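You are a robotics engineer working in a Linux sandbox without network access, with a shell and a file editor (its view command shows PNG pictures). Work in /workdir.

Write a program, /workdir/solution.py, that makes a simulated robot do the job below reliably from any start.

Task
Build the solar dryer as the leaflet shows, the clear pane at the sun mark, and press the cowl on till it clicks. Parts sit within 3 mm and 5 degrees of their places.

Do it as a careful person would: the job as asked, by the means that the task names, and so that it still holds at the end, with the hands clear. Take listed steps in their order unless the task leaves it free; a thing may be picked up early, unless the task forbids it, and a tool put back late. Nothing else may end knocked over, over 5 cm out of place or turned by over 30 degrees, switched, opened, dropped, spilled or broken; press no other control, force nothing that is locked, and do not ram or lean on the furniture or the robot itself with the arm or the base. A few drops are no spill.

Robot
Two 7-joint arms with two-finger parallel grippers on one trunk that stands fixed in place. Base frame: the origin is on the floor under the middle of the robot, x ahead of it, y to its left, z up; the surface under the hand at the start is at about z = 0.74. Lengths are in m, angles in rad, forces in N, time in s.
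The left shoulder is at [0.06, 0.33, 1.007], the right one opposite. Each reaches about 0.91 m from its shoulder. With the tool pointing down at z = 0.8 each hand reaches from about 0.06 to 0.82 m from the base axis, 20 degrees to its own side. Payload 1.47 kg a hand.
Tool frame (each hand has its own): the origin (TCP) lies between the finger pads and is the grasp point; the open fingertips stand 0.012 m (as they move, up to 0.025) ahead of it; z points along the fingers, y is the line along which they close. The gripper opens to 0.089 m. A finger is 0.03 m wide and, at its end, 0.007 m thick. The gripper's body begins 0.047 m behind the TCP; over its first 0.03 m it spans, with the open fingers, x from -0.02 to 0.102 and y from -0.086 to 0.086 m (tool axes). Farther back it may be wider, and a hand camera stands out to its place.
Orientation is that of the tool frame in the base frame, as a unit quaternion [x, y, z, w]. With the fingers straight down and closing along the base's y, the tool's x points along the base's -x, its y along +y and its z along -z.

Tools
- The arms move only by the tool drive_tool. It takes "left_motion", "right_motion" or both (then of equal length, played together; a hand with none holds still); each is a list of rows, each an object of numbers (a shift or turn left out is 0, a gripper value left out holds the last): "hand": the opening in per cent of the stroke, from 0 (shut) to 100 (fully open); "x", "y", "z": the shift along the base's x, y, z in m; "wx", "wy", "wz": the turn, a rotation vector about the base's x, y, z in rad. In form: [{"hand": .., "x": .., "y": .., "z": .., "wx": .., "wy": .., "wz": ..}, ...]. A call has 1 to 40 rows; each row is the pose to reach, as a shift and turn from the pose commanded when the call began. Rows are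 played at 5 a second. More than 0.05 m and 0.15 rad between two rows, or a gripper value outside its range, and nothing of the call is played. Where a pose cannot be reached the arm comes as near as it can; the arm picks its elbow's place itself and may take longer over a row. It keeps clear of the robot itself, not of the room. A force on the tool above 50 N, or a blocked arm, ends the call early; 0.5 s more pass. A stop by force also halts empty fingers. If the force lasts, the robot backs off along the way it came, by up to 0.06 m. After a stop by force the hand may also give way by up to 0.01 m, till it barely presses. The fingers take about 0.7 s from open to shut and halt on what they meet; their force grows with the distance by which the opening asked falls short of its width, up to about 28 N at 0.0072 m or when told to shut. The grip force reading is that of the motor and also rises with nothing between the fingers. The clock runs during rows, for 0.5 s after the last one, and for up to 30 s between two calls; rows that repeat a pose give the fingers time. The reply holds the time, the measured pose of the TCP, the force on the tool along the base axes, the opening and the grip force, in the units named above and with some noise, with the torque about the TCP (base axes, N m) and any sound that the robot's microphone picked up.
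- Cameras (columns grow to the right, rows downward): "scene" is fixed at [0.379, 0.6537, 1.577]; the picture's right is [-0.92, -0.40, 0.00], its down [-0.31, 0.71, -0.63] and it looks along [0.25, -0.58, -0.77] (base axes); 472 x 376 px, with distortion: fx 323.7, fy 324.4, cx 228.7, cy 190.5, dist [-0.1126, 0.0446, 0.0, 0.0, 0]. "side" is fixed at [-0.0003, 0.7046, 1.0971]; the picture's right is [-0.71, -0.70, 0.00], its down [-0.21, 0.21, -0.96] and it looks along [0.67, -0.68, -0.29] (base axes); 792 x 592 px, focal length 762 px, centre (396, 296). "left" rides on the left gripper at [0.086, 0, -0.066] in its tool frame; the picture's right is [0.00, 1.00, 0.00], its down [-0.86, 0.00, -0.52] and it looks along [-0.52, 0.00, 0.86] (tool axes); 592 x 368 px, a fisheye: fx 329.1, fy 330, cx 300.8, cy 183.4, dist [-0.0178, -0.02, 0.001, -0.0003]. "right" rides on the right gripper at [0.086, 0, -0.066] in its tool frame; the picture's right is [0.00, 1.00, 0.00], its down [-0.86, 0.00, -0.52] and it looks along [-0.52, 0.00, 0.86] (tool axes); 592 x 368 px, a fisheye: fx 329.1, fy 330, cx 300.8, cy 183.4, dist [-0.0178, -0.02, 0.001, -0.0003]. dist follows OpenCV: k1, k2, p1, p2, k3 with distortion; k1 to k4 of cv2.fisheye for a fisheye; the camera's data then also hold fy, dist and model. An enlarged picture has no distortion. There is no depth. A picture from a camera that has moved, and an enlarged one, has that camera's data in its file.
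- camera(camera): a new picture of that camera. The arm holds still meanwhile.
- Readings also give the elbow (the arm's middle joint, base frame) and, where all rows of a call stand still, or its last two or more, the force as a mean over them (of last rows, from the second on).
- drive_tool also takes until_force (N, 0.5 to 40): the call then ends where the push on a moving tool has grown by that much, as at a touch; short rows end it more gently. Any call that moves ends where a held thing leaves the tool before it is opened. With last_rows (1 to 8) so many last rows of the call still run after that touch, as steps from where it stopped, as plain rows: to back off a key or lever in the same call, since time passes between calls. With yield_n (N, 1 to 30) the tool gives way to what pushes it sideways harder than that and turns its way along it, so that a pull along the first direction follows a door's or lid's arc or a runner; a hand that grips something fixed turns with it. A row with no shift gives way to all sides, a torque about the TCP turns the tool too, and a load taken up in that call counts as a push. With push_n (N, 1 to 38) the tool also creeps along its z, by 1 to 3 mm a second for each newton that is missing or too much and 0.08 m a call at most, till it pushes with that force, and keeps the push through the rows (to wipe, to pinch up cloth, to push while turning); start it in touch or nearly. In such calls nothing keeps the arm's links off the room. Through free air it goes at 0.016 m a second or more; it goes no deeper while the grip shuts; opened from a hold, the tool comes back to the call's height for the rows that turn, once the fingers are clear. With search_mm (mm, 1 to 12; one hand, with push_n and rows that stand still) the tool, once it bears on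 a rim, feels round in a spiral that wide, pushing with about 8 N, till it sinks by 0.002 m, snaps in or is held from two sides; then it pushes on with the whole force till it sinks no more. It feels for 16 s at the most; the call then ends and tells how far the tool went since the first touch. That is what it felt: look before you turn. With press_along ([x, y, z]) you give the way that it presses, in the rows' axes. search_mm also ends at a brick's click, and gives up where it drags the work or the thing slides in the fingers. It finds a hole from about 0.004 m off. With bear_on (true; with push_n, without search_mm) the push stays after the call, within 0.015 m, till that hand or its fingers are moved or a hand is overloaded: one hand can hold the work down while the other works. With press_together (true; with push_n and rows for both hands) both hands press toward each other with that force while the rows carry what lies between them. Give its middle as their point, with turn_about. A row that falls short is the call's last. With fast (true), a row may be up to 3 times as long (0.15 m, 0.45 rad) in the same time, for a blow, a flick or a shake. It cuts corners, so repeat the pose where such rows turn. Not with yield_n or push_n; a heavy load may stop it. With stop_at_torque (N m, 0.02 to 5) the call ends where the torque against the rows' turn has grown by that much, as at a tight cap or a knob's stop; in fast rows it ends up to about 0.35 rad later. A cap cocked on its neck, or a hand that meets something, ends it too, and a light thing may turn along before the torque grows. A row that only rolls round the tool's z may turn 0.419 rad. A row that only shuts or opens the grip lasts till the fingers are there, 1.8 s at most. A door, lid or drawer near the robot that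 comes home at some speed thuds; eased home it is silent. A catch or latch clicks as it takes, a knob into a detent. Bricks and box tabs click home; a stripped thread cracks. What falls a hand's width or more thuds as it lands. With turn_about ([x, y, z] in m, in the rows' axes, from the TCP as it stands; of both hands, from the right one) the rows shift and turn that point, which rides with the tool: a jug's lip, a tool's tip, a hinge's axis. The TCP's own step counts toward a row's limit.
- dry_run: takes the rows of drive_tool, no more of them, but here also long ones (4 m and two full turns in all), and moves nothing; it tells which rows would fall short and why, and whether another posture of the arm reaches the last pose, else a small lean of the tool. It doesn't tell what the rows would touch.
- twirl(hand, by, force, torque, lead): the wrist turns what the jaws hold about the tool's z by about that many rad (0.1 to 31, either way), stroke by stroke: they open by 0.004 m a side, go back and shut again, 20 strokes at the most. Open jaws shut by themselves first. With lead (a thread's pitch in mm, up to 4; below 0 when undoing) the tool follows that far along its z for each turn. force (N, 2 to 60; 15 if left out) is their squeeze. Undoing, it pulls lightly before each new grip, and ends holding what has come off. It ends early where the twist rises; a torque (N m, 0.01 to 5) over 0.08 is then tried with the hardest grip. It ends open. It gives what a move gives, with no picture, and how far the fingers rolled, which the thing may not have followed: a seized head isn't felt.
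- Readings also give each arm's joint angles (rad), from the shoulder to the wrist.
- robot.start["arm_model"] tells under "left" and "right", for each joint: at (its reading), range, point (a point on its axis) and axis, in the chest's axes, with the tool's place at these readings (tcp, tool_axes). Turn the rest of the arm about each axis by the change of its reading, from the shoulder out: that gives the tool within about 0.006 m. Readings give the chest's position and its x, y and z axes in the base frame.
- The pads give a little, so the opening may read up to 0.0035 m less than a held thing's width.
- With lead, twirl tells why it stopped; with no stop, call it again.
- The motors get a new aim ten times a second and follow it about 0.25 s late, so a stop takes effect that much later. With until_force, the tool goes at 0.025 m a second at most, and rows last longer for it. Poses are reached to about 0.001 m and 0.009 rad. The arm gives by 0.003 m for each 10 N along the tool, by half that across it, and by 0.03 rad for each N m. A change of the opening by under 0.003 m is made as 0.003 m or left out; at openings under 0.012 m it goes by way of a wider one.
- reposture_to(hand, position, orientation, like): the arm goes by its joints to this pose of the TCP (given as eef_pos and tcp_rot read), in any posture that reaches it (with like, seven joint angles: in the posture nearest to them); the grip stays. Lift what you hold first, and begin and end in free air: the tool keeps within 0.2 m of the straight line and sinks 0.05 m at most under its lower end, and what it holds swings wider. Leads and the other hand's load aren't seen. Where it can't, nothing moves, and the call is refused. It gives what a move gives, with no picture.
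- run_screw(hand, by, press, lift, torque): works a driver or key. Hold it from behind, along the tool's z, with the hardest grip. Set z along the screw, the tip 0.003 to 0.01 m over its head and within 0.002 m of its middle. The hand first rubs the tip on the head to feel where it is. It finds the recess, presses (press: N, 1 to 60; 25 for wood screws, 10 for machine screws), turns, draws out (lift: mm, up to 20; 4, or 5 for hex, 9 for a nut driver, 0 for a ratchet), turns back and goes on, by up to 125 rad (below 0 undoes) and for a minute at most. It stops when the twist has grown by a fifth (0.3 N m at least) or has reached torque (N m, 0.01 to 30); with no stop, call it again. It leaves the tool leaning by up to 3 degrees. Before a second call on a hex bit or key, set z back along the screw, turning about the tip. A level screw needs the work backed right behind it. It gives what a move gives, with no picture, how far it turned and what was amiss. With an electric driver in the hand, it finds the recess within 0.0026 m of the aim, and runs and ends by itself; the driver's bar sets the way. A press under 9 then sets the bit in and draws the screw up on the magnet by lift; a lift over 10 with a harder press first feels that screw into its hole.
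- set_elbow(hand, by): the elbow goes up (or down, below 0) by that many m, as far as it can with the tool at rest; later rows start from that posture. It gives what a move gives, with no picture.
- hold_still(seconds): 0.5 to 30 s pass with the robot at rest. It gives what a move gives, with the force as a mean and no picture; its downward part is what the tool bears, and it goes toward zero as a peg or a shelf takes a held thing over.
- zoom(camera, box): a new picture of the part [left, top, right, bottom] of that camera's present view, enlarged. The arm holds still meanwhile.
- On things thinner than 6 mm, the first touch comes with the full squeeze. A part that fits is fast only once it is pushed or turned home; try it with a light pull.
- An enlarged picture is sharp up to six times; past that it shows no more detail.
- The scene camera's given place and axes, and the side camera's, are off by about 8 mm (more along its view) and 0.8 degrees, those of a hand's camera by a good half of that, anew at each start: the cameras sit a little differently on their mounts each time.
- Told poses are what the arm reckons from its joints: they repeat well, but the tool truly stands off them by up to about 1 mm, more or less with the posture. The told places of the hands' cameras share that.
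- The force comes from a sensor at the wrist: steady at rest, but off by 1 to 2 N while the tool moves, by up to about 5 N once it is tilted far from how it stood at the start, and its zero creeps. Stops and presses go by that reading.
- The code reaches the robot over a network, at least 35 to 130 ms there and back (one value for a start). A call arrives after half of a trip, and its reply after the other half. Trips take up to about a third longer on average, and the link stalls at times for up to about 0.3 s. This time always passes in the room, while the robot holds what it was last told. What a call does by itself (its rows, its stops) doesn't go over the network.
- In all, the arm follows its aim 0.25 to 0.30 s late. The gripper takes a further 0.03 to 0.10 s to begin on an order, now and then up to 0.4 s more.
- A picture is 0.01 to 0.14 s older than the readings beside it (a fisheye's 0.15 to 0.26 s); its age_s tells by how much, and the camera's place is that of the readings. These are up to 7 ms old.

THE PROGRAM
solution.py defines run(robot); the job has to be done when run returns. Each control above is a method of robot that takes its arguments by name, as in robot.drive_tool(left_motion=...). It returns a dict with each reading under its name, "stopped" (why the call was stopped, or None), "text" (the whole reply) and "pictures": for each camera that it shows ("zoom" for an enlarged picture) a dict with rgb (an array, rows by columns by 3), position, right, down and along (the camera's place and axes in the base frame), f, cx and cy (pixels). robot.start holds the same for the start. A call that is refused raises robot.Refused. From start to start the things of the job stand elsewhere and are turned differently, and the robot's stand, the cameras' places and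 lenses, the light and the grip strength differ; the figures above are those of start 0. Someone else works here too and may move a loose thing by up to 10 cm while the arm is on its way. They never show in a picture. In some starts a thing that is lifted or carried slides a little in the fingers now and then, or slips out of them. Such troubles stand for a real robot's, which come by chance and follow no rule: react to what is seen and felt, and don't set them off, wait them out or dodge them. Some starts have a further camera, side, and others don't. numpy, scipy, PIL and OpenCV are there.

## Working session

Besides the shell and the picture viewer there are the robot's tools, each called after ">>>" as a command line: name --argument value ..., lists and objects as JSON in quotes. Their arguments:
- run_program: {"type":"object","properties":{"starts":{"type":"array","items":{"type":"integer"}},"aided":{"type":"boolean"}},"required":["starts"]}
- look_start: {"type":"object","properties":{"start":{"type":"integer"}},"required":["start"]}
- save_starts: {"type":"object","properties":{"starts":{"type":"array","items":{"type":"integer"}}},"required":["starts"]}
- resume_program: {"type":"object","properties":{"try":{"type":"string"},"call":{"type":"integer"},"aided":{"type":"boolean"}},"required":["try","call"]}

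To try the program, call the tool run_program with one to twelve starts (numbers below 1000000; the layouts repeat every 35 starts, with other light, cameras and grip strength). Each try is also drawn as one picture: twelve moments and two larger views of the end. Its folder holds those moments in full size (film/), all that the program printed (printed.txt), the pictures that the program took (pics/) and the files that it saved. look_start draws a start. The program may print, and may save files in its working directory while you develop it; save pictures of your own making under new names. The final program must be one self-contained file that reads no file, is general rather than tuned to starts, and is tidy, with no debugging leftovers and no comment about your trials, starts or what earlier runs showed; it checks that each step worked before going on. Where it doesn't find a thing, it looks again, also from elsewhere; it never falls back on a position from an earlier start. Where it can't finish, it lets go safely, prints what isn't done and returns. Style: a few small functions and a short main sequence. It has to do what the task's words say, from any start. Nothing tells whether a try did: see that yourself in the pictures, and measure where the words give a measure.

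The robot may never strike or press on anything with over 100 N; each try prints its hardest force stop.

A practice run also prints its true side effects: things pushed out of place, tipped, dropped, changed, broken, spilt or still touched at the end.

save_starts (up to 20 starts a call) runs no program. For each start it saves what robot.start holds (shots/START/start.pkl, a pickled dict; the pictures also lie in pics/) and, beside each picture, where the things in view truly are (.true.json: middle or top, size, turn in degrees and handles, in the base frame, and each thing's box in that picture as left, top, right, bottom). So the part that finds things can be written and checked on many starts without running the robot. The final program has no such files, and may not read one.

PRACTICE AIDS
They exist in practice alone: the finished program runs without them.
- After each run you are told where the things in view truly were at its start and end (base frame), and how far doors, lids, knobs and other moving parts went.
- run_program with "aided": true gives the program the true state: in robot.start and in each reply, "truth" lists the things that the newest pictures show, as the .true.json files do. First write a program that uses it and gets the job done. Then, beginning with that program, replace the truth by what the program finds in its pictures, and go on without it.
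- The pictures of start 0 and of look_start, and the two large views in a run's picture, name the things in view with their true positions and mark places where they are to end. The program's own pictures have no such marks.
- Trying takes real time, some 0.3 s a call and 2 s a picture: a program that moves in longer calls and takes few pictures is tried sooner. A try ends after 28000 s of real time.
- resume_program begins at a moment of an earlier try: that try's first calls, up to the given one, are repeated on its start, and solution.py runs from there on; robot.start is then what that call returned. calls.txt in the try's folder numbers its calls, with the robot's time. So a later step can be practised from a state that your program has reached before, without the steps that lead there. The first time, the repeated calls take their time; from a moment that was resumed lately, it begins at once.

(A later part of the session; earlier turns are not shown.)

```bash
cd /workdir && cat src/8_steps.py
```

```text
# ---------------------------------------------------------------- taking and carrying

def find_again(bench, thing):
    """Searches the whole table for a thing that is not where it was."""
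    views, root, last = survey(bench), thing.root, thing.root.pose
    if root.shape in (BASE, RACK, STAND):
        if spot_nearby(bench, views, root) < 0.15:
            root.pose = last
            raise Trouble(f"the {root.shape.name} was not found")
        if thing is root or distance(last, root.pose) > 0.005 or angle(last, root.pose) > 3:
            return
    thing.attach(None)
    if not find_loose(bench, views, thing):
        raise Trouble(f"the {thing.shape.name} was not found")
    if thing.origin and distance(thing.origin.pose, thing.pose) < 0.008:
        thing.attach(thing.origin.carrier)


def doubt(thing, what):
    """The trouble to raise when a part may not lie as was thought. A loose one is then searched for anew."""
    if not thing.carrier and thing.shape is not BASE:
        thing.forget()
    return Trouble(f"the {thing.shape.name} {what}")


def approach(bench, things, seat):
    """Brings a hand over one of the things and looks at it. Returns the plan, with no seat if that is too far."""
    plan = choose(bench, things, seat) or choose(bench, things, None)
    for _ in range(6):
        if plan is None:
            raise doubt(things[0], "is out of reach")
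        arm, thing, pick = plan.arm, plan.thing, plan.thing.pose @ plan.grip.pose
        park(bench, bench.other(arm))
        fly(bench, arm, lifted(arm, backed(pick, 0.06), max(0.98, pick[2, 3] + 0.13)))
        there = sight(bench, arm, thing)
        if not there:
            find_again(bench, thing)
        plan = choose(bench, [thing], seat) or choose(bench, things, seat) or choose(bench, [thing], None)
        if there and plan and plan.arm is arm and plan.thing is thing:
            if distance(pick, thing.pose @ plan.grip.pose) < 0.03 and angle(pick, thing.pose @ plan.grip.pose) < 20:
                return plan
    raise doubt(things[0], "could not be made out")


def holds(arm, grip):
    return abs(arm.width - grip.width + 0.0007) < min(0.003, grip.width / 2)


def check_held(thing):
    """The opening tells whether the thing is still there, and whether it has tipped between the pads."""
    before, thing.width = thing.width, thing.carrier.width
    if not holds(thing.carrier, thing.grip):
        raise Trouble(f"the {thing.shape.name} slipped out")
    if thing.width > before + 0.0003:
        raise Trouble(f"the {thing.shape.name} hangs askew")


def note_held(plan):
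    thing = plan.thing
    thing.carrier, thing.local, thing.grip, thing.width = plan.arm, inv(plan.grip.held), plan.grip, plan.arm.width


def open_and_rise(arm, width):
    arm.move(width=width, rest=2)
    arm.move(backed(arm.aim, 0.04), step=0.01)
    arm.move(lifted(arm, arm.aim, arm.aim[2, 3] + 0.07))


def let_go(thing, carrier=None):
    arm = thing.carrier
    thing.attach(carrier)
    open_and_rise(arm, thing.grip.width + 0.012)


def close_on(bench, plan):
    """Comes down on the thing, with a last look from close by, and grips it. Returns the load on the empty hand."""
    arm, thing, grip = plan.arm, plan.thing, plan.grip
    seen = thing.pose @ grip.pose
    arm.move(lifted(arm, backed(seen, 0.06), arm.aim[2, 3]), width=grip.opening)
    arm.move(backed(seen, 0.06), step=0.03, rest=2)
    unloaded, there = arm.load, inspect(bench, arm, thing, 0.2)
    pick = thing.pose @ grip.pose
    if not there or angle(seen, pick) > 15:
        thing.pose = seen @ inv(grip.pose) if not there else thing.pose
        raise Trouble(f"the {thing.shape.name} has moved")
    if arm.move(pick, step=0.005, force=7) or distance(arm.pose, pick) < 0.002:
        if thing.shape is BASE:
            arm.move(raised(arm.aim, -0.007), step=0.001, force=4)
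            arm.move(raised(arm.aim, fingertip(grip.width) - fingertip(grip.opening) + 0.0005))
        arm.move(width=0, rest=4)
        if grip.held is not grip.pose:
            arm.move(lifted(arm, arm.aim, arm.aim[2, 3] + 0.11), step=0.005, force=20)
    if not holds(arm, grip):
        open_and_rise(arm, grip.opening)
        raise doubt(thing, "was not gripped")
    if thing.stands or thing.carrier and not thing.origin:
        thing.origin = Seat("place", thing.shape, thing.carrier, thing.local, 16 if thing.carrier else 0)
    note_held(plan)
    return unloaded


def draw_out(arm, thing, unloaded):
    """Lifts the held part out of its slot. It is set upright first, or the holder would jam on it and come along."""
    waist = thing.pose @ flat(z=0.008)
    for lean in (0, 2, -2, 0):
        upright = flat(*waist[:3, 3], yaw_of(waist)) @ pose(w=(np.radians(lean), 0, 0)) @ flat(z=-0.008)
        arm.move(upright @ inv(thing.local), step=0.003)
        arm.move(raised(arm.aim, 0.021), step=0.003, rest=3)
        if arm.load - unloaded < 2.4:
            return
        arm.move(raised(arm.aim, -0.021), step=0.003)
    let_go(thing, thing.origin.carrier)
    raise Trouble(f"the {thing.shape.name} is stuck")


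def take(bench, plan):
    """Grips the thing and lifts it clear of the table, of its slot, or of a seat that it did not sit right in."""
    arm, thing, seat, holder = plan.arm, plan.thing, plan.seat, plan.thing.carrier
    unloaded, pick = close_on(bench, plan), arm.aim
    if holder and holder.shape in (RACK, STAND):
        draw_out(arm, thing, unloaded)
    elif seat and seat.carrier and distance(thing.pose, seat.pose) < (0.09 if thing.shape is SIEVE else 0.01):
        for offset in seat.way[::-1]:
            arm.move(shifted(pick, seat.pose[:3, :3] @ offset), step=0.005)
    else:
        arm.move(backed(pick, 0.02), step=0.005)
    check_held(thing)


def hand_over(bench, thing, seat):
    """Passes the held thing to the other hand, unless a look at it shows that it lies otherwise than was thought."""
    plan = choose_meeting(bench, thing, seat)
    giver, taker, grip = thing.carrier, plan.arm, plan.grip
    park(bench, taker)
    giver.move(lifted(giver, giver.aim, apply(plan.place, thing.shape.middle)[2]), step=0.03)
    check_held(thing)
    if not (giver.swing(plan.place @ inv(thing.local)) and taker.swing(plan.place @ grip.pose @ flat(z=-0.09))):
        raise Trouble("the hands did not meet")
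    check_held(thing)
    if fit_any_way([bench.look(arm, thing.corners) for arm in bench.arms], thing, bench.things, [thing.pose]) < 0.25:
        raise Trouble(f"the {thing.shape.name} was not seen in the hand")
    if angle(plan.place, thing.pose) > 15:
        return
    pick = thing.pose @ grip.pose
    taker.move(pick @ flat(z=-0.05), width=grip.opening, rest=2)
    if taker.move(pick, step=0.005, force=7):
        taker.move(width=0, rest=4)
    taken, leaving = holds(taker, grip), (taker, grip.opening)
    if taken:
        leaving = giver, thing.grip.opening
        note_held(plan)
    leaving[0].move(width=leaving[1], rest=3)
    leaving[0].move(leaving[0].aim @ flat(z=-0.09), step=0.015)
    park(bench, leaving[0])
    check_held(thing)
    thing.carrier.reposture(tool(thing.carrier.pose[:3, 3] + UP * 0.05, 0, 15))


def carry(bench, thing, goal):
    """Takes the held thing to the pose `goal`, and comes down on it by feel."""
    arm, goal = thing.carrier, goal @ inv(thing.local)
    for T in carrying_way(bench, arm, thing, goal):
        there = distance(T, arm.aim) < 0.001 and angle(T, arm.aim) < 1 or arm.move(T, step=0.03)
        check_held(thing)
        if not there:
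            arm.move(lifted(arm, arm.aim, 1.12), step=0.03)
            if not arm.swing(lifted(arm, goal, 1.12)):
                raise Trouble(f"the {thing.shape.name} was not carried through")
            break
    arm.lag = np.zeros(3)
    if arm.aim[2, 3] > goal[2, 3] + 0.06:
        arm.move(raised(goal, 0.05), step=0.025)
        check_held(thing)
    if not arm.move(goal, step=0.005, force=6):
        check_held(thing)
        arm.move(raised(arm.aim, 0.015))


def set_down(bench, plan):
    """Puts the held thing on the table, or back into the slot that it came from."""
    arm, thing, seat = plan.arm, plan.thing, plan.seat
    carry(bench, thing, seat.stations(plan.turn)[0])
    if not seat.depth:
        arm.move(raised(arm.aim, -0.04), step=0.002, force=4)
    elif not lower_in(plan, seat.pose @ plan.turn, probes(12, 0.001)):
        raise Trouble(f"the {thing.shape.name} did not go into its slot")
    check_held(thing)
    let_go(thing, seat.carrier)
    thing.pose = seat.pose @ plan.turn


def move_to(bench, thing, seat):
    """Moves a thing to another place. Returns whether a hand could do that."""
    plan = choose(bench, [thing], seat) and approach(bench, [thing], seat)
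    if not (plan and plan.seat):
        return False
    take(bench, plan)
    set_down(bench, plan)
    return True


def on_table(shape, T):
    return Seat("table", shape, None, T)


def free_places(bench, thing, near, turns=(0,), keep_off=()):
    """Places on the table with room for the thing and for a hand, the nearest first."""
    grid = np.array(list(itertools.product(np.arange(0.3, 0.72, 0.025), np.arange(-0.66, 0.62, 0.025))))
    for xy in grid[np.argsort(np.linalg.norm(grid - near, axis=1))]:
        probes = [Thing(thing.shape, flat(*xy, TABLE, yaw_of(thing.pose) + turn)) for turn in turns]
        poses = [probe.pose for probe in probes if bench.table[bench.atlas.cells(probe.corners)].all()
                 and min([bench.gap(probe, [thing]), *[probe.gap(other) for other in keep_off]]) > 0.03]
        if poses:
            yield poses


def shift_aside(bench, thing, keep_off):
    places = itertools.islice(free_places(bench, thing, thing.pose[:2, 3], (0, 45, -45, 90), keep_off), 12)
    if not any(move_to(bench, thing, on_table(thing.shape, T)) for poses in places for T in poses):
        raise Trouble(f"there is no room for the {thing.shape.name}")


def bring_nearer(bench, thing, seat):
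    """Sets a thing down where, and turned as, it can be taken to its seat in one go. Returns whether it did."""
    places = free_places(bench, thing, (0.55, 0.33 * np.sign(thing.pose[1, 3])), range(0, 360, 45))
    for poses in itertools.islice(places, 0, 60 if thing.stands and thing.shape is not THERMOMETER else 0, 3):
        for T in sorted(poses, key=lambda T: angle(T, seat.pose)):
            if choose(bench, [Thing(thing.shape, T)], seat, [thing]) and move_to(bench, thing, on_table(thing.shape, T)):
                return True
    return False


def pick_up(bench, things, seat):
    """Takes one of the things, if it can with a grip that serves the seat. Returns the plan."""
    plan = approach(bench, things, seat)
    if not plan.seat and bring_nearer(bench, plan.thing, seat):
        plan = approach(bench, [plan.thing], seat)
    seat.part = plan.thing
    take(bench, plan)
    return plan


def fetch(bench, things, seat):
    """Gets one of the things into a hand, gripped so that it can go to the seat. Returns the plan for that."""
    plan = choose(bench, things, seat) if bench.held() else pick_up(bench, things, seat)
    for _ in range(6):
        if plan and plan.seat:
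            return plan
        hand_over(bench, seat.part, seat)
        plan = choose(bench, [seat.part], seat)
    raise Trouble(f"the {seat.name} could not be gripped the right way")


# ---------------------------------------------------------------- the base

SITE = Shape("site", [box(110, 90, (0, 190)), box(70, (-195, -90), (45, 190))])
ROOM = {SIEVE: (0.015, 0.7), STONE: (0.02, 0.6), ROOF: (0.015, 2), PIPE: (0.045, 1), COWL: (0.04, 1),
        THERMOMETER: (0.04, 6)}


def track(start, end):
    """The room that the base needs to be slid from start to end and turned there."""
    there = shifted(start, end[:3, 3] - start[:3, 3])
    legs = [(start, there), [between(there, end, part) for part in np.linspace(0, 1, 9)]]
    return Thing(Shape("track", [np.vstack([apply(inv(end) @ T, BASE.corners) for T in leg]) / MM for leg in legs]), end)


def clearing_cost(things):
    return sum(ROOM.get(thing.shape, (0, np.inf))[1] for thing in things)


def choose_site(bench):
    """Where the base can stand with its sun mark to the robot and within both arms' reach.

    Returns that place, the track to it, and the things that are in the way."""
    base, options = bench.base, []
    play = {thing: min(0.01, base.gap(thing) - 0.002) for thing in bench.things if thing is not base}
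    best_x = np.clip(bench.near_edge(0) + 0.18, 0.5, 0.57)
    poses = [flat(x, y, TABLE, yaw) for x in np.arange(0.4, 0.63, 0.015) for y in np.arange(-0.18, 0.121, 0.015)
             for yaw in (-90, -100, -80)]
    for T in [base.pose, *poses]:
        cost = ((T[0, 3] - best_x) / 0.09) ** 2 + ((T[1, 3] + 0.01) / 0.12) ** 2 + (wrapped(yaw_of(T) + 90) / 22) ** 2
        options.append((cost - 0.7 * (T is base.pose), Thing(SITE, T)))
    best, least = None, np.inf
    for cost, site in sorted(options, key=lambda each: each[0]):
        if cost >= least:
            break
        near = [thing for thing in play if site.gap(thing) < ROOM.get(thing.shape, [0.025])[0]]
        if cost + clearing_cost(near) < least and bench.gap(site, bench.things) > 0.01:
            way = track(base.pose, site.pose)
            near += [thing for thing in play if thing not in near and way.gap(thing) < play[thing]]
            on_top = bench.table[bench.atlas.cells(apply(site.pose, BASE.corners))].all()
            if cost + clearing_cost(near) < least and on_top and bench.gap(way, bench.things) > 0:
                best, least = (site, way, near), cost + clearing_cost(near)
    if best is None:
        raise Trouble("there is no room for the base")
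    return best


def slide_base(bench, site):
    """Slides the base over the table to the site and turns it there, holding it by the stone's frame."""
    base, plan = bench.base, approach(bench, [bench.base], on_table(BASE, site))
    if not plan.seat:
        raise Trouble("the base is out of reach")
    close_on(bench, plan)
    arm, start = plan.arm, base.pose
    for T in (start, shifted(start, site[:3, 3] - start[:3, 3]), site):
        if not (arm.move(raised(T @ inv(base.local), 0.002), step=0.01, force=15) and holds(arm, plan.grip)):
            break
    arm.move(raised(arm.aim, -0.006), step=0.001, force=4)
    let_go(base)
    base.pose = level(base.pose)
    if not sight(bench, arm, base):
        find_again(bench, base)


def set_up_base(bench):
    """Turns the base's sun mark to the robot, so that the sieves can be slid in."""
    for _ in range(8):
        site, way, in_the_way = choose_site(bench)
        if in_the_way:
            shift_aside(bench, in_the_way[0], [site, way])
        elif distance(site.pose, bench.base.pose) > 0.008 or angle(site.pose, bench.base.pose) > 4:
            slide_base(bench, site.pose)
        else:
            return
    raise Trouble("the base could not be set up")


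# ---------------------------------------------------------------- fitting parts

def leaflet(bench):
    """The seats of all parts, in the leaflet's order."""
    base, roof = bench.base, bench.all(ROOF)[0]

    def at(x, y, z, yaw=0):
        return flat(x * MM, y * MM, z * MM, yaw)

    posts = [Seat("post", POST, base, at(x, y, 8, 90 * k), 14) for k, (x, y) in enumerate(CORNERS)]
    front_left, front_right, back_right, back_left = posts
    slide = [np.array([0, -0.154, 0.005]), UP * 0.005]
    pipe = Seat("pipe", PIPE, roof, at(0, 0, 6), 20)
    return [Seat("stone", STONE, base, at(0, 0, 22.3), 4), back_right, back_left, front_right, front_left,
            Seat("right runner wall", WALL, base, at(85, 0, 22, 90), 140, [front_right, back_right]),
            Seat("left runner wall", WALL, base, at(-85, 0, 22, -90), 140, [front_left, back_left]),
            Seat("black panel", PANEL, base, at(0, 65, 22), 140, [back_left, back_right]),
            Seat("lower sieve", SIEVE, base, at(0, 0, 22 + RUNNERS[0]), 0, posts, slide),
            Seat("upper sieve", SIEVE, base, at(0, 0, 22 + RUNNERS[1]), 0, posts, slide),
            Seat("clear pane", PANE, base, at(0, -65, 22), 140, [front_left, front_right]),
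            Seat("roof", ROOF, base, at(0, 0, 162), 12, posts), pipe,
            Seat("cowl", COWL, roof, at(0, 0, 66.5), 9.5, [pipe]),
            Seat("thermometer", THERMOMETER, roof, at(*DIAL_HOLE, -21.5), 27.5)]


def guided(seat):
    """The seat's pose, moved and turned as the tops of its guides stand."""
    if not seat.guides:
        return seat.pose
    top = UP * (0.154 if seat.guides[0].shape is POST else PIPE.height)
    due, real = (np.array([apply(each.pose, top)[:2] @ [1, 1j] for each in things])
                 for things in (seat.guides, [guide.part for guide in seat.guides]))
    shift = real.mean() - due.mean()
    turn = np.angle(np.vdot(due - due.mean(), real - real.mean()) + 1e-12, deg=True)
    return shifted(seat.pose @ flat(yaw=turn), (shift.real, shift.imag, 0))


def look_at_dryer(bench, arm, thing):
    """Pictures from both hands, brought into line on the dryer, which is placed as this arm sees it."""
    base, points = bench.base, np.vstack([bench.base.corners, thing.corners])
    views = [bench.look(each, points) for each in (arm, bench.other(arm))]
    base.pose = level(base.pose)
    there = fit(views, base, bench.things, (4, 4, 0, 0, 0, 2), riders=True) > 0.3
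    for view in views:
        before = base.pose
        score = fit([view], base, bench.things, (3, 3, 3, 0.4, 0.4, 0.4), riders=True)
        there = there or score > 0.36
        if score < 0.36:
            base.pose = before
        elif view.arm is not arm:
            view.told, base.pose = before @ inv(base.pose) @ view.told, before
    return views if there else None


def measure(bench, plan):
    """Measures the seat, and how the part lies in the hand."""
    arm, thing, seat = plan.arm, plan.thing, plan.seat
    arm.settle()
    check_held(thing)
    views = look_at_dryer(bench, arm, thing)
    if views is None:
        raise Trouble("the dryer is not where it was")
    for part in [guide.part for guide in seat.guides] + [seat.carrier] * (seat.carrier is not bench.base):
        fit(views, part, bench.things, (1, 1, 0.3, 0.4, 0.4, 0.6))
    before, score = thing.pose, lambda: fit(views, thing, bench.things, (6, 1, 6, 1, 5, 1), about=arm.pose)
    if likeliest(thing, [raised(before, -by) for by in (0, 0.008, 0.016, 0.024)], score) < 0.3:
        raise Trouble(f"the {thing.shape.name} was not seen in the hand")
    if distance(before, thing.pose) > 0.004 or angle(before, thing.pose) > 3:
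        likeliest(thing, [arm.pose @ pose((x, 0, 0), (0, turn, 0)) @ thing.local
                          for x in (0, 0.009, -0.009) for turn in (0, 0.1, -0.1)], score)
        if angle(before, thing.pose) > 3 and not choose(bench, [thing], seat):
            raise Trouble(f"the {thing.shape.name} has turned in the hand")


def probes(count, pitch):
    """Small sideways shifts, winding outward."""
    return np.array([pitch * np.sqrt(k) * np.array([np.cos(2.4 * k), np.sin(2.4 * k), 0]) for k in range(count)])


def lower_in(plan, goal, shifts):
    """Feels the held part into the mouth of its seat and down to the bottom. Returns whether it got there."""
    arm, thing, depth = plan.arm, plan.thing, plan.seat.depth
    foot = thing.local[:3, 3]

    def at(height, shift):
        return shifted(goal, shift + UP * height) @ inv(thing.local)

    def height():
        return thing.pose[2, 3] - goal[2, 3]

    for shift in shifts:
        arm.steer(at(depth + 0.003, shift), foot, step=0.004, force=6)
        arm.follow(at(depth - 0.005, shift), step=0.001, force=4)
        if height() < depth - 0.003:
            break
        arm.move(raised(arm.aim, 0.004))
    else:
        return False
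    if height() > 0.006:
        arm.follow(at(0.004, shift), step=0.005, force=9)
    arm.follow(at(-0.004, shift), step=0.001, force=6)
    return height() < (0.004 if thing.shape is COWL else 0.002)


def slide_in(plan, goal, shifts):
    """Slides the held sieve in over its runners and sets it down. Returns whether it got there."""
    arm, thing = plan.arm, plan.thing
    outside, inside = plan.seat.way

    def at(offset):
        return goal @ inv(plan.turn) @ flat(*offset) @ plan.turn @ inv(thing.local)

    for shift in shifts * [1, 0, 0]:
        arm.steer(at(outside + shift), thing.local[:3, 3], step=0.004, force=6)
        if (arm.follow(at(outside + shift + [0, 0.036, 0]), step=0.002, force=4)
                and arm.follow(at(inside + shift), step=0.005, force=5)):
            arm.follow(at(shift - UP * 0.004), step=0.001, force=3)
            return abs(thing.pose[2, 3] - goal[2, 3]) < 0.004
        arm.follow(at(outside + shift), step=0.015)
    return False


def press_cowl(arm, cowl):
    """Presses on both flanks of the cowl's tip with the fingertips, ever harder, till it clicks."""
    top, opening = apply(cowl.pose, UP * COWL.height), 0.014
    T = min((tool(top + UP * fingertip(opening), heading, 0) for heading in range(0, 360, 15)),
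            key=lambda T: arm.strain(T) + angle(T, arm.pose) / 300)
    arm.move(raised(T, max(0.03, arm.aim[2, 3] - T[2, 3])), width=opening, rest=3)
    arm.steer(raised(T, 0.008), np.zeros(3), step=0.015)
    touched = not arm.follow(raised(T, -0.008), step=0.001, force=3)
    clicked = touched and any(arm.push(force) for force in (12, 20, 28, 38))
    arm.move(raised(arm.aim, 0.012), width=2 * opening, rest=2)
    arm.move(lifted(arm, arm.aim, arm.aim[2, 3] + 0.07), step=0.015)
    return clicked


def is_seated(bench, plan):
    """Whether both cameras show the part in its place."""
    thing, seat = plan.thing, plan.seat
    views = look_at_dryer(bench, plan.arm, thing)
    if views is None or fit(views, thing, bench.things, (3, 3, 3, 1.5, 1.5, 2)) < 0.3:
        return False
    crooked = lean_of(thing.pose)
    if thing.shape not in ROUND:
        turn_right_way(views, thing, bench.things)
        crooked = min(angle(seat.pose @ turn, thing.pose) for turn, _ in seat.turns())
    off = (thing.pose - seat.pose)[:3, 3] * ([0.6, 0.6, 1] if seat.depth else [0.4, 0.9, 1])
    return np.linalg.norm(off) < 0.0025 and crooked < 4


def put_in(bench, plan):
    arm, thing, seat = plan.arm, plan.thing, plan.seat
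    carry(bench, thing, seat.stations(plan.turn)[0])
    for T in lookouts(bench, plan)[:3]:
        with contextlib.suppress(Trouble):
            fly(bench, bench.other(arm), T)
            break
    for count in (1, 3, 7, 7):
        measure(bench, plan)
        if (slide_in if thing.shape is SIEVE else lower_in)(plan, guided(seat) @ plan.turn, probes(count, 0.0007)):
            return let_go(thing, seat.carrier)
        arm.move(seat.stations(plan.turn)[0] @ inv(thing.local), step=0.01)
    raise Trouble(f"the {seat.name} did not go in")


def candidates(bench, seat, seats):
    """The parts that may go to this seat. Of the last two of a kind, the other one has to reach the other seat."""
    free = [thing for thing in bench.all(seat.shape) if thing not in [each.part for each in seats]]
    later = [each for each in seats if each.shape is seat.shape and each is not seat and not each.part]
    if len(later) == 1:
        return [thing for thing, other in (free, free[::-1]) if choose(bench, [other], later[0])] or free
    return free


def mount(bench, seat, seats):
    """Fetches the part for a seat, puts it in and checks it."""
    plan = fetch(bench, [seat.part] if seat.part else candidates(bench, seat, seats), seat)
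    put_in(bench, plan)
    if seat.shape is COWL:
        seat.done = any(press_cowl(plan.arm, plan.thing) for _ in range(2))
    else:
        seat.done = is_seated(bench, plan)
    park(bench, bench.other(plan.arm))
    if not seat.done:
        raise Trouble(f"the {seat.name} does not sit right")


# ---------------------------------------------------------------- the job

def put_away(bench, thing):
    """Sets a held thing down where it came from or on a free place. Returns whether it did."""
    places = itertools.islice(free_places(bench, thing, thing.middle[:2]), 8)
    for seat in [thing.origin] * bool(thing.origin) + [on_table(thing.shape, T) for T, in places]:
        with contextlib.suppress(Trouble):
            plan = holds(thing.carrier, thing.grip) and choose(bench, [thing], seat)
            if plan:
                set_down(bench, plan)
                return True
    return False


def free_hands(bench, keep=None):
    """Puts away what a hand holds, unless it is of the kind to keep, and takes both hands out of the way."""
    for thing in bench.held():
        arm = thing.carrier
        with contextlib.suppress(Trouble):
            park(bench, bench.other(arm))
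        arm.settle()
        if not (thing.shape is keep and holds(arm, thing.grip) or put_away(bench, thing)):
            arm.move(raised(arm.aim, -0.5 * holds(arm, thing.grip)), step=0.005, force=5)
            let_go(thing)
            thing.forget()
    for arm in bench.arms:
        with contextlib.suppress(Trouble):
            park(bench, arm)


def look_for_base(bench):
    base = bench.base
    arm = bench.nearest_arm(base)
    over = flat(*base.pose[:3, 3], arm.heading_to(base.pose[:3, 3])) @ tool((-0.16, 0, 0.36), 0, 38)
    fly(bench, arm, over)
    if not sight(bench, arm, base):
        find_again(bench, base)


def insist(bench, step, *arguments):
    """Does a step; if that goes wrong, frees the hands, looks again and starts the step anew."""
    for tries_left in range(5, -1, -1):
        try:
            for thing in bench.things:
                if thing.lost:
                    find_again(bench, thing)
            return step(bench, *arguments)
        except Trouble as trouble:
            if not tries_left:
                raise
            print(f"Trying again: {trouble}.")
            free_hands(bench, keep=THERMOMETER if step is mount and tries_left > 2 else None)
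            with contextlib.suppress(Trouble):
                look_for_base(bench)


def run(robot):
    bench, seats = Bench(robot), []
    try:
        get_bearings(bench)
        seats = leaflet(bench)
        insist(bench, set_up_base)
        for seat in seats:
            insist(bench, mount, seat, seats)
        print("The solar dryer is built.")
    except Trouble as trouble:
        print(f"Stopped: {trouble}. Not done: {', '.join(seat.name for seat in seats if not seat.done) or 'all'}.")
    free_hands(bench)
```

```bash
cd /workdir && cat dev/debug.py dev/off.py dev/t11.py dev/l.sh; ls runs | tail -20
```

```text
# ================================================================ development only
import pickle as _pk, re as _re, traceback as _tb
np.set_printoptions(precision=2, suppress=True, linewidth=200)
_S = SimpleNamespace(n=0, t=0.0, truth=None, bench=None, hook=None, rec=None)
def show(T): return ' '.join(f'{v:.1f}' for v in np.r_[T[:3, 3] * 1000, np.degrees(Rotation.from_matrix(T[:3, :3]).as_euler('xyz'))])
_LOG = []
import builtins as _bi
def log(*a): _LOG.append(' '.join(str(x) for x in (f'[{_S.n} {_S.t:.0f}s]', *a)))
def print(*a): log('!!', *a); _bi.print(f'[{_S.n}]', *a, flush=True)
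class Recorder:
    def __init__(s, robot):
        s.robot, s.start, s.Refused = robot, robot.start, robot.Refused
        s.items = []; s.dump(('start', {}, robot.start))
    def dump(s, item):
        name, kw, r = item
        if isinstance(r, dict) and name != 'start' and r.get('pictures'):
            r = dict(r, pictures={k: {a: b for a, b in p.items() if a != 'rgb'} for k, p in r['pictures'].items()})
        s.items.append((name, kw, r))
    def __getattr__(s, name):
        def call(**kw):
            _S.n += 1
            try: r = getattr(s.robot, name)(**kw)
            except s.Refused as e:
                s.dump((name, kw, str(e))); log('REFUSED', name, str(e)[:150]); raise
            s.dump((name, kw, r)); _S.t = r.get('t', _S.t); _S.truth = r.get('truth')
            if r.get('stopped'): 'changed by as much' in r['stopped'] or log('  stopped:', str(r['stopped'])[:150])
            for l in r['text'].split('\n'):
                if not _re.match(r'(t|left_|right_|chest|left joints|right joints|stopped in row)', l) and name not in ('camera', 'zoom'): log('  TEXT', l[:170])
            for k in r:
                if 'sound' in k and r[k]: log('  SOUND', r[k])
            return r
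        return call
def _wrap(name, before=None, after=None):
    f = globals()[name]
    def g(*a, **k):
        c = before(*a, **k) if before else None
        r = f(*a, **k)
        if after: after(r, c, *a, **k)
        return r
    globals()[name] = g
def _fit_after(r, c, views, thing, scene, spread, about=None, riders=False):
    A = c if about is None else about
    _S.fits[-1].update(score=r, result=thing.pose)
    if spread != ROUGHLY and len(views) < 6 and _S.n > 42 and not _S.quiet: log(f'    fit#{len(_S.fits) - 1}', thing.shape.name, '+' * riders, ''.join(v.arm.side[0] for v in views), f'{r:.2f} d=', show(inv(A) @ thing.pose @ inv(c) @ A))
_S.fits = []; _S.quiet = False; _S.pics = 0
_pic = Arm.picture
def _picture(self, *a, **k):
    v = _pic(self, *a, **k); _S.pics += 1; v.n = _S.pics; return v
Arm.picture = _picture
def _fit_before(views, thing, scene, spread, about=None, riders=False):
    ts = list(scene) + [thing] * (thing not in scene)
    _S.fits.append(dict(n=_S.n, views=[dict(n=v.n, side=v.arm.side, eye=v.eye, lens={k: x for k, x in v.lens.items() if k != 'rgb'}, hands=[(h.pose, h.shape.points[:, 1].max(), getattr(h, 'w', 0.089)) for h in v.hands]) for v in views],
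        scene=[(t.shape.name, t.pose, ts.index(t.carrier) if t.carrier in ts else None) for t in ts], thing=ts.index(thing), spread=spread, about=about, riders=riders))
    return thing.pose.copy()
_hand = Arm.hand
def _hand2(self, T=None, width=None):
    h = _hand(self, T, width); h.w = round(float(np.clip(self.width if width is None else width, 0, STROKE)), 3); return h
Arm.hand = _hand2
_wrap('fit', _fit_before, _fit_after)
_wrap('spot', lambda b, at, t, *a, **k: t.pose.copy(), lambda r, c, b, at, t, *a, **k: log('  spot', t.shape.name, f'{r:.2f}', show(t.pose), f'moved {distance(c, t.pose) * 1000:.0f}'))
def _lk(r, c, thing, poses, score):
    _S.quiet = False
    if len(_S.fits) > c[0]: log(f'    fit#{c[0]}.. best', thing.shape.name, f'{r:.2f} d=', show(inv(c[1]) @ thing.pose))
def _lk0(thing, poses, score): _S.quiet = True; return len(_S.fits), thing.pose.copy()
_wrap('likeliest', _lk0, _lk)
_wrap('calibrate', None, lambda r, c, b, arm: log('calibrate', arm.side, r, show(arm.eye_error), '| base', show(b.base.pose)))
def _plan(r, c, b, things, seat, *a):
    if not r: return log('  plan', seat and seat.name, None)
    p = r.thing.pose @ r.grip.pose; q = seat.stations(r.turn)[-1] @ r.grip.pose if seat else p
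    log('  plan', seat and seat.name, r.arm.side, f'cost {r.cost:.2f} pick', (p[:3, 3] * 1000).round(), f'hd {yaw_of(p):.0f} tilt {180 - lean_of(p):.0f} put', (q[:3, 3] * 1000).round(), f'hd {yaw_of(q):.0f}')
_wrap('choose', None, _plan)
_wrap('choose_site', None, lambda r, c, b: log('site', show(r[0].pose), [t.shape.name for t in r[2]]))
_wrap('mount', lambda b, seat, *a: log('MOUNT', seat.name))
_wrap('close_on', None, lambda r, c, b, p: log('  took, width', p.arm.width))
_wrap('draw_out', None, lambda r, c, arm, t, u: log(f'  drawn load {arm.load - u:.2f}'))
_wrap('lookouts', None, lambda r, c, *a: log('  lookout', len(r), r and show(r[0])))
def _in(r, c, p, goal, *a): log('  IN', p.seat.name, r, 'rel goal', show(inv(goal) @ p.thing.pose), 'F', p.arm.reading('contact_force'), 'calls', _S.n - c)
_wrap('lower_in', lambda *a: _S.n, _in); _wrap('slide_in', lambda *a: _S.n, _in)
_wrap('is_seated', None, lambda r, c, b, p: log('  SEATED', p.seat.name, r, show(inv(p.seat.pose @ p.turn) @ p.thing.pose)))
_wrap('press_cowl', None, lambda r, c, b, p: log('  PRESS', r))
_wrap('carrying_way', None, lambda r, c, b, arm, t, goal: log('  way', *[(T[:3, 3] * 1000).round().astype(int) for T in r]))
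def _truth(t):
    c = [x for x in _S.truth or [] if t.shape.name.split()[-1] in x['name']]
    m = t.corners.mean(0)
    return min(([(np.array(x['centre']) * 1000).round(), 'tilt', x['tilt'], 'yaw', x['yaw']] for x in c), key=lambda x: np.linalg.norm(x[0] - m * 1000), default='?')
_wrap('examine', lambda b, v, t: (len(_S.fits), t.middle), lambda r, c, b, v, t: log(f'  examine#{c[0]}', t.shape.name, f'{r:.2f} from', (c[1] * 1000).round(), 'to', (t.middle * 1000).round(), f'lean {lean_of(t.pose):.0f}'))
_wrap('find_loose', None, lambda r, c, b, v, t: log('  FOUND', t.shape.name, r, (t.corners.mean(0) * 1000).round(), f'lean {lean_of(t.pose):.0f} yaw {yaw_of(t.pose):.0f} truth', *_truth(t)))
_wrap('choose_meeting', None, lambda r, c, b, t, s: log('  meet', r.arm.side, 'seat', bool(r.seat), f'cost {r.cost:.2f}', show(r.place), 'grip', show(r.grip.pose)))
_wrap('hand_over', None, lambda r, c, b, t, s: log('  HANDED to', t.carrier.side, t.carrier.width))
_S.ground = None
def _stock(r, c, b, v): _S.ground = (b.table, b.heights)
_wrap('take_stock', None, _stock)
_run = run
def run(robot):
    rec = Recorder(robot)
    try: _run(rec)
    except Exception: print('EXC', _tb.format_exc()[-400:])
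    with open('rec.pkl', 'wb') as f: _pk.dump(dict(calls=rec.items, fits=_S.fits, ground=_S.ground), f)
    log('END')
    with open('log.txt', 'w') as f: f.write('\n'.join(_LOG) + '\n')
import pickle,glob,sys,types
src=''.join(open(f).read()+'\n' for f in sorted(glob.glob('/workdir/src/[1-9]_*.py')))
exec(compile(src,'sol','exec'),globals())
np.set_printoptions(precision=2,suppress=True,linewidth=200)
class FakeRobot:
    def __init__(s,start): s.start=start
def loadrun(f):
    d=pickle.load(open(f,'rb')); r=FakeRobot(d['start'])
    d['arms']={h:Arm(r,h) for h in('left','right')}
    d['S']=[View(p,d['arms'][h]) for h,p in d['survey']]
    d['C']=[View(p,d['arms'][h]) for h,p in d['cal']]
    return d
RUNS=sorted(glob.glob('/workdir/runs/*/data.pkl'))
def tile(ims,cols,out='/workdir/dev/m.png'):
    ims=[np.clip(i,0,255).astype(np.uint8) for i in ims]; ims=[np.dstack([i]*3) if i.ndim==2 else i[...,::-1] for i in ims]
    H=max(i.shape[0] for i in ims);W=max(i.shape[1] for i in ims)
    ims=[np.pad(i,((0,H-i.shape[0]),(0,W-i.shape[1]),(0,0))) for i in ims]
    while len(ims)%cols: ims.append(ims[0]*0)
    cv2.imwrite(out,np.vstack([np.hstack(ims[i:i+cols]) for i in range(0,len(ims),cols)]))
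def overlay(view, things, scene=(), scale=1):
    im=np.clip(view.image*(110/view.image.mean())**.7,0,255).astype(np.uint8)
    if scale!=1: im=cv2.resize(im,None,fx=scale,fy=scale,interpolation=cv2.INTER_CUBIC)
    eye=view.eye[:3,3]
    for t in things:
        P=apply(t.pose,t.shape.edges_from(apply(inv(t.pose),eye))[:,:3]); seen=np.ones(len(P),bool)
        for o in {*scene,t,*view.hands}: seen&=~o.hides(P,eye,-0.0003 if o is t else 0.001)
        for u in (view.project(P[seen])+.5)*scale-.5:
            if abs(u).max()<5000: cv2.circle(im,tuple(int(x) for x in np.round(u*16)),12,(0,255,255),-1,cv2.LINE_AA,4)
    return im
def truths(d,name): return [t for t in d['truth'] if name in t['name']]
def tpose(t): return flat(*t['centre'][:2],t['foot_top_z'][0],t['yaw'])
def calib(arm, views, base):
    marks, start = BASE.corners, base.pose
    seen=[]
    for v in views:
        base.pose=start
        s1=fit([v],base,[base],(20,20,12,.5,.5,4))
        s2=fit([v],base,[base],(3,3,3,2,2,1))
        seen.append((v,v.project(base.corners),s2))
    def res(x):
        T=start@flat(x[6],x[7],0,x[8])
        return np.concatenate([(v.project(apply(T,marks),v.told@pose(x[:3],x[3:6]))-uv).ravel() for v,uv,s in seen]+[x[:6]/0.01])
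    r=least_squares(res,np.zeros(9),loss='soft_l1',x_scale='jac'); x=r.x
    arm.eye_error=pose(x[:3],x[3:6]); base.pose=start@flat(x[6],x[7],0,x[8])
def show(T): return np.r_[T[:3,3]*1000,np.degrees(Rotation.from_matrix(T[:3,:3]).as_euler('xyz'))].round(2)
def parfit(views, make, params, T0, others=(), reaches=(14,10,6,4,3,3), free=(3,3,3,1,1,1)):
    """make(**params)->Shape ; per-view pose + shared params"""
    names=list(params); x=np.r_[[params[k] for k in names],np.zeros(6*len(views))].astype(float); K=len(names)
    x0=x[:K].copy(); sig=np.tile(np.r_[np.array(free[:3])*MM,np.radians(free[3:])],len(views))
    T0=T0 if isinstance(T0,list) else [T0]*len(views)
    def Tv(x,i): y=x[K+6*i:K+6*i+6]; return T0[i]@pose(y[:3],y[3:])
    cache={}
    def sh(x):
        k=tuple(x[:K])
        if k not in cache: cache[k]=make(**dict(zip(names,x[:K])))
        return cache[k]
    def pts(x,i):
        T=Tv(x,i); e=sh(x).edges_from(apply(inv(T0[i]),views[i].eye[:3,3])); return apply(T,e[:,:3]),e[:,3:]@T[:3,:3].T
    for reach in reaches:
        M=[]
        for i,v in enumerate(views):
            P,D=pts(x,i); t=Thing(sh(x),Tv(x,i)); eye=v.eye[:3,3]; uv=v.project(P)
            seen=v.inside(uv)&~t.hides(P,eye,-.0003)
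            for o in [*others,*v.hands]: seen&=~o.hides(P,eye,.001)
            al=v.project(P+1e-5*D)-uv; al/=np.linalg.norm(al,axis=1,keepdims=True); ac=al[:,::-1]*[-1,1]
            steps=np.arange(-2*reach-2,2*reach+3)[None,:,None]/2
            strip=np.mean([v.sample((uv+k*al)[:,None]+steps*ac[:,None]) for k in range(-3,4)],0)
            c=np.linalg.norm(strip[:,4:]-strip[:,:-4],axis=2); off=(np.arange(1,c.shape[1]-1)-c.shape[1]//2)/2
            pk=np.where((c[:,1:-1]>=c[:,:-2])&(c[:,1:-1]>c[:,2:]),np.minimum(c[:,1:-1],40),0)
            b=np.argmax(pk/(1+(off/(reach/2))**2),1); r=np.arange(len(b))
            a_,b_,c_=c[r,b],c[r,b+1],c[r,b+2]; o=off[b]+np.clip((a_-c_)/(a_-2*b_+c_-1e-9),-1,1)/4
            M.append((uv+ac*o[:,None],ac,seen&(pk[r,b]>7)))
        def f(x): return np.concatenate([((v.project(pts(x,i)[0])-q)*n).sum(1)[ok] for i,(v,(q,n,ok)) in enumerate(zip(views,M))]+[x[K:]/sig,(x[:K]-x0)/8])
        r=least_squares(f,x,loss='cauchy',f_scale=max(.4,reach/6),x_scale='jac',max_nfev=15,diff_step=None); x=r.x
    print({k:round(float(v),2) for k,v in zip(names,x)},'med',np.median(abs(r.fun)).round(2),'inl',(abs(r.fun)<1).mean().round(2))
    for i in range(len(views)): print('   ',show(inv(T0[i])@Tv(x,i)))
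    return [overlay(v,[Thing(sh(x),Tv(x,i))],others) for i,v in enumerate(views)]
def fixed_line(a,b,pitch=5):
    a,b=np.array(a,float),np.array(b,float); L=np.linalg.norm(b-a); n=10
    return np.hstack([a+(b-a)*((np.arange(n)[:,None]+.75)/(n+.5)),np.tile((b-a)/L,(n,1))])
import json
def loadpic(png,arm):
    j=json.load(open(png[:-4]+'.json')); j['rgb']=cv2.imread(png)[...,::-1].copy(); return View(j,arm)
def shot(s):
    st=pickle.load(open(f'/workdir/shots/{s}/start.pkl','rb')); r=FakeRobot(st); TT={}
    for c in ['scene','side','left','right']:
        try:
            for x in json.load(open(f'/workdir/shots/{s}/pics/000_{c}.true.json'))['things']: TT[x['name'],tuple(x['centre'])]=x
        except FileNotFoundError: pass
    return {'truth':list(TT.values()),'arms':{h:Arm(r,h) for h in('left','right')},'start':st}
import os
if os.path.exists('/workdir/dev/m.png'): os.remove('/workdir/dev/m.png')
def truth_scene(d):
    S=[]
    for shape,n in((BASE,'dryer base'),(STONE,'heat stone'),(SIEVE,'drying sieve'),(ROOF,'dryer roof'),(PIPE,'chimney pipe'),(COWL,'chimney cowl'),(THERMOMETER,'stem thermo')):
        S+=[Thing(shape,tpose(t)) for t in truths(d,n)]
    P=sorted(truths(d,'post'),key=lambda t:t['centre'][0]); c=np.mean([t['centre'] for t in P],0)
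    st=Thing(STAND,flat(c[0],c[1],TABLE,P[2]['yaw'])); S+=[st]+[Thing(s,l,st) for s,l in STAND_SLOTS]
    pn=truths(d,'clear')[0]; rk=Thing(RACK,flat(*pn['centre'][:2],TABLE,pn['yaw'])@flat(0,.026)); S+=[rk]+[Thing(s,l,rk) for s,l in RACK_SLOTS]
    return S
def vtcp(v): return v.told@inv(v.arm.mount)
SH={v.name:v for v in list(globals().values()) if isinstance(v,Shape)}
def rundir(r):
    return r if '/' in str(r) else sorted(glob.glob(f'/workdir/runs/*{r}'))[-1]
import functools as _ft
@_ft.cache
def rec(r): return pickle.load(open(rundir(r)+'/rec.pkl','rb'))
def picfiles(r): return sorted([f for f in glob.glob(rundir(r)+'/pics/*.png') if '/000_' not in f],key=lambda f:int(f.split('/')[-1].split('_')[0]))
def getfit(r,k,after=False):
    f=rec(r)['fits'][k]; views=[]
    for v in f['views']:
        rgb=cv2.imread(picfiles(r)[v['n']-1])[...,::-1]
        V=View(dict(v['lens'],rgb=rgb),SimpleNamespace(eye_error=np.eye(4),side=v['side'])); V.told=v['eye']; V.n=v['n']
        V.hands=[Thing(hand_shape(w),T) for T,_,w in v['hands']]; views.append(V)
    ts=[Thing(SH[n],T.copy()) for n,T,c in f['scene']]
    for t,(n,T,c) in zip(ts,f['scene']):
        if c is not None: t.attach(ts[c])
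    th=ts[f['thing']]
    if after: th.pose=f['result']
    return SimpleNamespace(views=views,thing=th,scene=ts,spread=f['spread'],about=f['about'],riders=f['riders'],score=f['score'],result=f['result'],n=f['n'])
def fitpics(r,k,scale=1,after=True,all=False):
    f=getfit(r,k,after); T=f.scene if all else [t for t in f.scene if t is f.thing or f.riders and t.rides_on(f.thing)]
    return [overlay(v,T,f.scene,scale) for v in f.views]
def getbench(r,k):
    f=getfit(r,k); b=Bench(FakeRobot(rec(r)['calls'][0][2])); b.things=f.scene; b.atlas=Atlas([]); g=rec(r).get('ground')
    if g is None: g=Atlas(f.views).ground(f.scene)
    b.table,b.heights=g
    return b,f
def crop(view,thing,scene,half=70,scale=2,over=True):
    im=overlay(view,[thing] if over else [],scene,scale); c=view.project(thing.middle[None])[0]*scale
    return cv2.getRectSubPix(im,(2*half*scale,2*half*scale),tuple(float(x) for x in c))
def bestview(views,thing):
    return min(views,key=lambda v:np.linalg.norm(v.project(thing.middle[None])[0]-[296,150]))
# offline finder test: lists all (survey fit, close fit) pairs in runs and reruns both hunts
exec(open('/workdir/dev/off.py').read())
import re
ims=[]
for r in sys.argv[1:]:
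    r,_,only=r.partition(':'); F=rec(r)['fits']; seen=set()
    for k,f in enumerate(F):
        name=f['scene'][f['thing']][0]; ids=tuple(v['n'] for v in f['views'])
        if only and str(k) not in only.split(','): continue
        survey=tuple(f['spread'])==(8,)*6; close=f['spread'][3] in(9,6) and f['scene'][f['thing']][2] is None and len({v['side'] for v in f['views']})==1
        if (ids,name) in seen or not(survey or close): continue
        seen.add((ids,name)); b,g=getbench(r,k); t=g.thing; t0=time.time()
        if survey:
            tr=Traces(b,g.views,t); out=[]
            for T in [*tr.hunt(0.02+t.shape.radius/4),Atlas(g.views).search(t,b.things,1)[0][1]]:
                t.pose=T; e=fit(g.views,t,b.things,(8,)*6,pose(t.middle)); out.append(((e+.2)*tr.score(t.pose),e,tr.score(t.pose),(t.middle*1000).round()))
            print(r,k,name,'survey',*[f'{e:.2f}*{c:.2f} {m}' for s,e,c,m in sorted(out,key=lambda x:-x[0])[:3]],f'{time.time()-t0:.0f}s',flush=True)
        else:
            m=t.middle; s=examine(b,g.views,t)
            print(r,k,name,f'   close {s:.2f} e={agreement(g.views,[t],b.things):.2f}',(m*1000).round(),'->',(t.corners.mean(0)*1000).round(),f'lean {lean_of(t.pose):.0f} yaw {yaw_of(t.pose):.0f}',f'{time.time()-t0:.0f}s',flush=True)
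            ims.append(overlay(g.views[len(g.views)//2],[t],b.things,0.5))
if ims: tile(ims,5,'/workdir/dev/m%s.png'%os.environ.get('M',''))
#!/bin/bash
# usage: l.sh run [from-call] [to-call] : compact log
d=$(ls -d /workdir/runs/*$1 | tail -1)
awk -v a=${2:-0} -v b=${3:-99999} '{n=substr($1,2)+0; if ($1 !~ /^\[/ || (n>=a && n<=b)) print}' $d/log.txt | cut -c1-150 | sed 's/  */ /g; s/-0\.0\b/0/g; s/ 0\.0\b/ 0/g'
022_start1
022_start17
022_start19
022_start2
022_start38
022_start40
022_start42
022_start44
022_start45
022_start47
022_start6
022_start8
023_start17
023_start19
023_start35
023_start38
023_start40
023_start42
023_start47
023_start6
```

```bash
cd /workdir && dev/l.sh 023_start47 150 200 | cut -c1-200 | head -120
```

```text
[154 269s] fit#99 base + lr 0.55 d= 0.5 -2.1 0 0 0 0
[154 269s] fit#100 base + l 0.73 d= -0.7 1.2 0.1 0 0 -0.1
[154 269s] fit#101 base + r 0.79 d= 1.1 -0.5 -0.9 0.2 0.1 0.2
[154 269s] fit#102.. best post 0.55 d= 0.2 -0.6 0.9 -0.1 0 -0.1
[159 279s] IN post True rel goal -0.2 -0.1 0.5 -0.2 0 0 F [0.4 0.4 0.1] calls 5
[164 283s] fit#106 base + lr 0.50 d= 0.6 -0.2 0 0 0 -0.2
[164 283s] fit#107 base + l 0.70 d= -0.5 0.1 0 -0.1 -0.1 0.2
[164 283s] fit#108 base + r 0.73 d= 1.0 -0.4 -1.1 0.3 0 0.2
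[164 283s] fit#109 post lr 0.60 d= 0 0.1 -0.1 0.1 0.1 -0.8
[164 283s] SEATED post True -0.2 0 0.4 -0.1 0 -0.8
[166 291s] MOUNT post
[166 291s] plan post left cost 0.27 pick [553. 403. 890.] hd -90 tilt 10 put [529. 78. 893.] hd -1
[166 291s] plan post left cost 0.26 pick [660. 400. 890.] hd -0 tilt 10 put [532. 81. 893.] hd -91
[166 291s] plan post left cost 0.16 pick [660. 400. 890.] hd -0 tilt 10 put [527. -92. 893.] hd -1
[169 296s] fit#110 stand + l 0.81 d= 0.3 -0.1 0 0 0 0
[169 296s] fit#111 post l 0.80 d= -0.1 0.1 0 0.1 0 -0.2
[169 296s] plan post left cost 0.01 pick [659. 400. 890.] hd -0 tilt 10 put [527. -92. 893.] hd -1
[172 300s] fit#112 stand + l 0.78 d= -0.2 0 0 0 0 0.1
[172 300s] fit#113 post l 0.79 d= -0.1 -0.1 0 -0.1 0 0.1
[174 305s] took, width 0.024
[176 309s] drawn load 0.40
[176 309s] way [659 400 957] [645 353 957] [ 645 353 1054] [ 568 92 1054] [568 92 957] [533 -26 957] [533 -26 957] [529 -70 957] [527 -92 957]
[185 322s] lookout 7 646.8 -195.6 1014.9 180.0 29.0 -60.0
[189 327s] fit#114 base + lr 0.50 d= 0.4 1.4 0 0 0 -0.1
[189 327s] fit#115 base + l 0.80 d= 0.1 -0.1 0.2 0 0 0.1
[189 327s] fit#116 base + r 0.66 d= 0.9 0.7 -1.3 0.2 -0.2 -0.1
[189 327s] fit#117.. best post 0.66 d= 0.8 -0.1 0.6 0 -0.1 0.1
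[193 337s] IN post True rel goal 0.7 0 0.6 0.1 -0.1 -0.2 F [0.7 0.2 0.5] calls 4
[198 340s] fit#121 base + lr 0.53 d= 0 0.4 0 0 0 -0.1
[198 340s] fit#122 base + l 0.80 d= -0.1 0.1 0.1 0 0 0.1
[198 340s] fit#123 base + r 0.64 d= 0.8 0.1 -1.2 0.2 -0.2 -0.1
[198 340s] fit#124 post lr 0.75 d= -0.1 -0.3 -0.3 -0.1 0 0.4
[198 340s] SEATED post True 0.6 -0.2 0.3 -0.1 -0.1 0.2
[199 345s] MOUNT post
[199 345s] plan post left cost 0.27 pick [553. 403. 890.] hd -90 tilt 10 put [530. 77. 893.] hd -1
```

```bash
cd /workdir && dev/l.sh 023_start47 240 330 | cut -c1-170 | head -70
```

```text
[241 409s] fit#142 rack + l 0.73 d= -0.2 -0.1 0 0 0 0.1
[241 409s] fit#143 runner wall l 0.74 d= 0.1 -0.6 0 -0.3 0 0.1
[243 415s] took, width 0.0039
[245 419s] drawn load 0.70
[245 419s] way [557 308 924] [526 293 924] [513 287 924] [ 513 287 1075] [ 567 18 1075] [ 589 -94 1075]
[246 420s] !! Trying again: the runner wall slipped out.
[248 422s] stopped: stopped in row 1 (left hand): the held thing left the tool; the commanded pose is now the measured one
[255 433s] fit#144 base + r 0.75 d= -0.3 0.4 0 0 0 0.1
[255 433s] fit#145 base + r 0.75 d= 0 0 0 0 0 0
[276 471s] fit#152.. best runner wall 0.30 d= -3.6 35.8 12.9 23.9 6.4 -10.2
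[276 471s] fit#158.. best runner wall 92.85 d= 1.1 5.1 0.3 -4.5 0.4 -176.7
[276 471s] fit#162 runner wall lll 0.65 d= 0.1 0.6 0 -1.3 -0.1 1.6
[276 471s] examine#152 runner wall 0.55 from [550. 372. 770.] to [550. 367. 778.] lean 104
[276 471s] FOUND runner wall True [549. 369. 769.] lean 104 yaw -166 truth [549. 369. 769.] tilt 75 yaw -166.0
[276 471s] MOUNT right runner wall
[276 471s] plan right runner wall None
[276 471s] plan None left cost 1.06 pick [495. 422. 797.] hd 14 tilt 76 put [495. 422. 797.] hd 14
[278 481s] fit#163 runner wall + l 0.53 d= -1.0 -1.5 0 0 0 -2.2
[278 481s] plan right runner wall None
[278 481s] plan right runner wall None
[278 481s] plan None left cost 0.91 pick [497. 426. 797.] hd 12 tilt 76 put [497. 426. 797.] hd 12
[281 485s] fit#164 runner wall + l 0.54 d= 4.0 -1.8 0 0 0 -6.5
[283 491s] took, width 0.0039
[284 492s] meet right seat True cost 0.01 599.2 67.7 1079.7 -100.6 64.5 168.3 grip -3.1 0 132.2 180.0 -10.0 0
[289 502s] fit#165.. best runner wall 0.58 d= -1.0 0.2 3.3 -0.3 -1.4 0.1
[289 502s] fit#166.. best runner wall 39.30 d= 0.1 0 136.2 180.0 0.1 0
[289 502s] fit#170 runner wall lr 0.64 d= 0 0 -0.1 0 0 0
[289 502s] HANDED to left 0.0039
[289 502s] plan right runner wall None
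[289 502s] meet right seat False cost 0.00 597.2 -68.0 1074.9 91.0 60.6 -178.7 grip 0 0 -0.8 0 0 180.0
[295 512s] fit#171.. best runner wall 0.55 d= 0.9 -1.0 -0.3 -0.1 -1.5 0
[295 512s] fit#172.. best runner wall 45.18 d= -0.4 0 0.2 -0.1 -0.2 -180.0
[295 512s] fit#176 runner wall lr 0.62 d= 0.1 0 0.1 0 -0.1 0
[295 512s] HANDED to left 0.0039
[295 512s] plan right runner wall None
[295 512s] meet right seat False cost 0.00 596.5 -68.0 1074.4 90.1 60.0 180.0 grip 0 0 -0.8 0 0 180.0
[298 517s] REFUSED reposture_to it found no way there; nothing moved
[300 520s] REFUSED reposture_to it found no way there; nothing moved
[304 529s] fit#177.. best runner wall 0.50 d= 0.6 -2.9 -2.5 1.6 0.2 0.2
[304 529s] fit#178.. best runner wall 31.41 d= 0 0 -0.3 0 0.1 180.0
[304 529s] fit#182 runner wall lr 0.49 d= 0 0 -0.1 0 0 0
[304 529s] HANDED to left 0.0039
[304 529s] plan right runner wall None
[304 529s] meet right seat False cost 0.00 597.7 -68.0 1073.7 89.0 59.9 179.9 grip 0 0 -0.8 0 0 180.0
[307 535s] REFUSED reposture_to it found no way there; nothing moved
[308 535s] REFUSED reposture_to it found no way there; nothing moved
[309 538s] TEXT left hand out of reach, approached as far as the arm can: row 14 (row 14: joint 7 at its end (1 is at the shoulder); short by 0.005 
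[309 538s] !! Trying again: the hands did not meet.
[310 540s] plan place None
[310 540s] plan table None
[310 540s] plan table None
[310 540s] plan table None
[310 540s] plan table None
[310 540s] plan table None
[310 540s] plan table None
[310 540s] plan table None
[310 540s] plan table None
[313 549s] TEXT heard: thud, thud
[314 550s] TEXT heard: thud
[319 561s] fit#183 base + r 0.73 d= -0.4 -0.2 0 0 0 0
[319 561s] fit#184 base + r 0.73 d= 0 0 0 0 0 0
```

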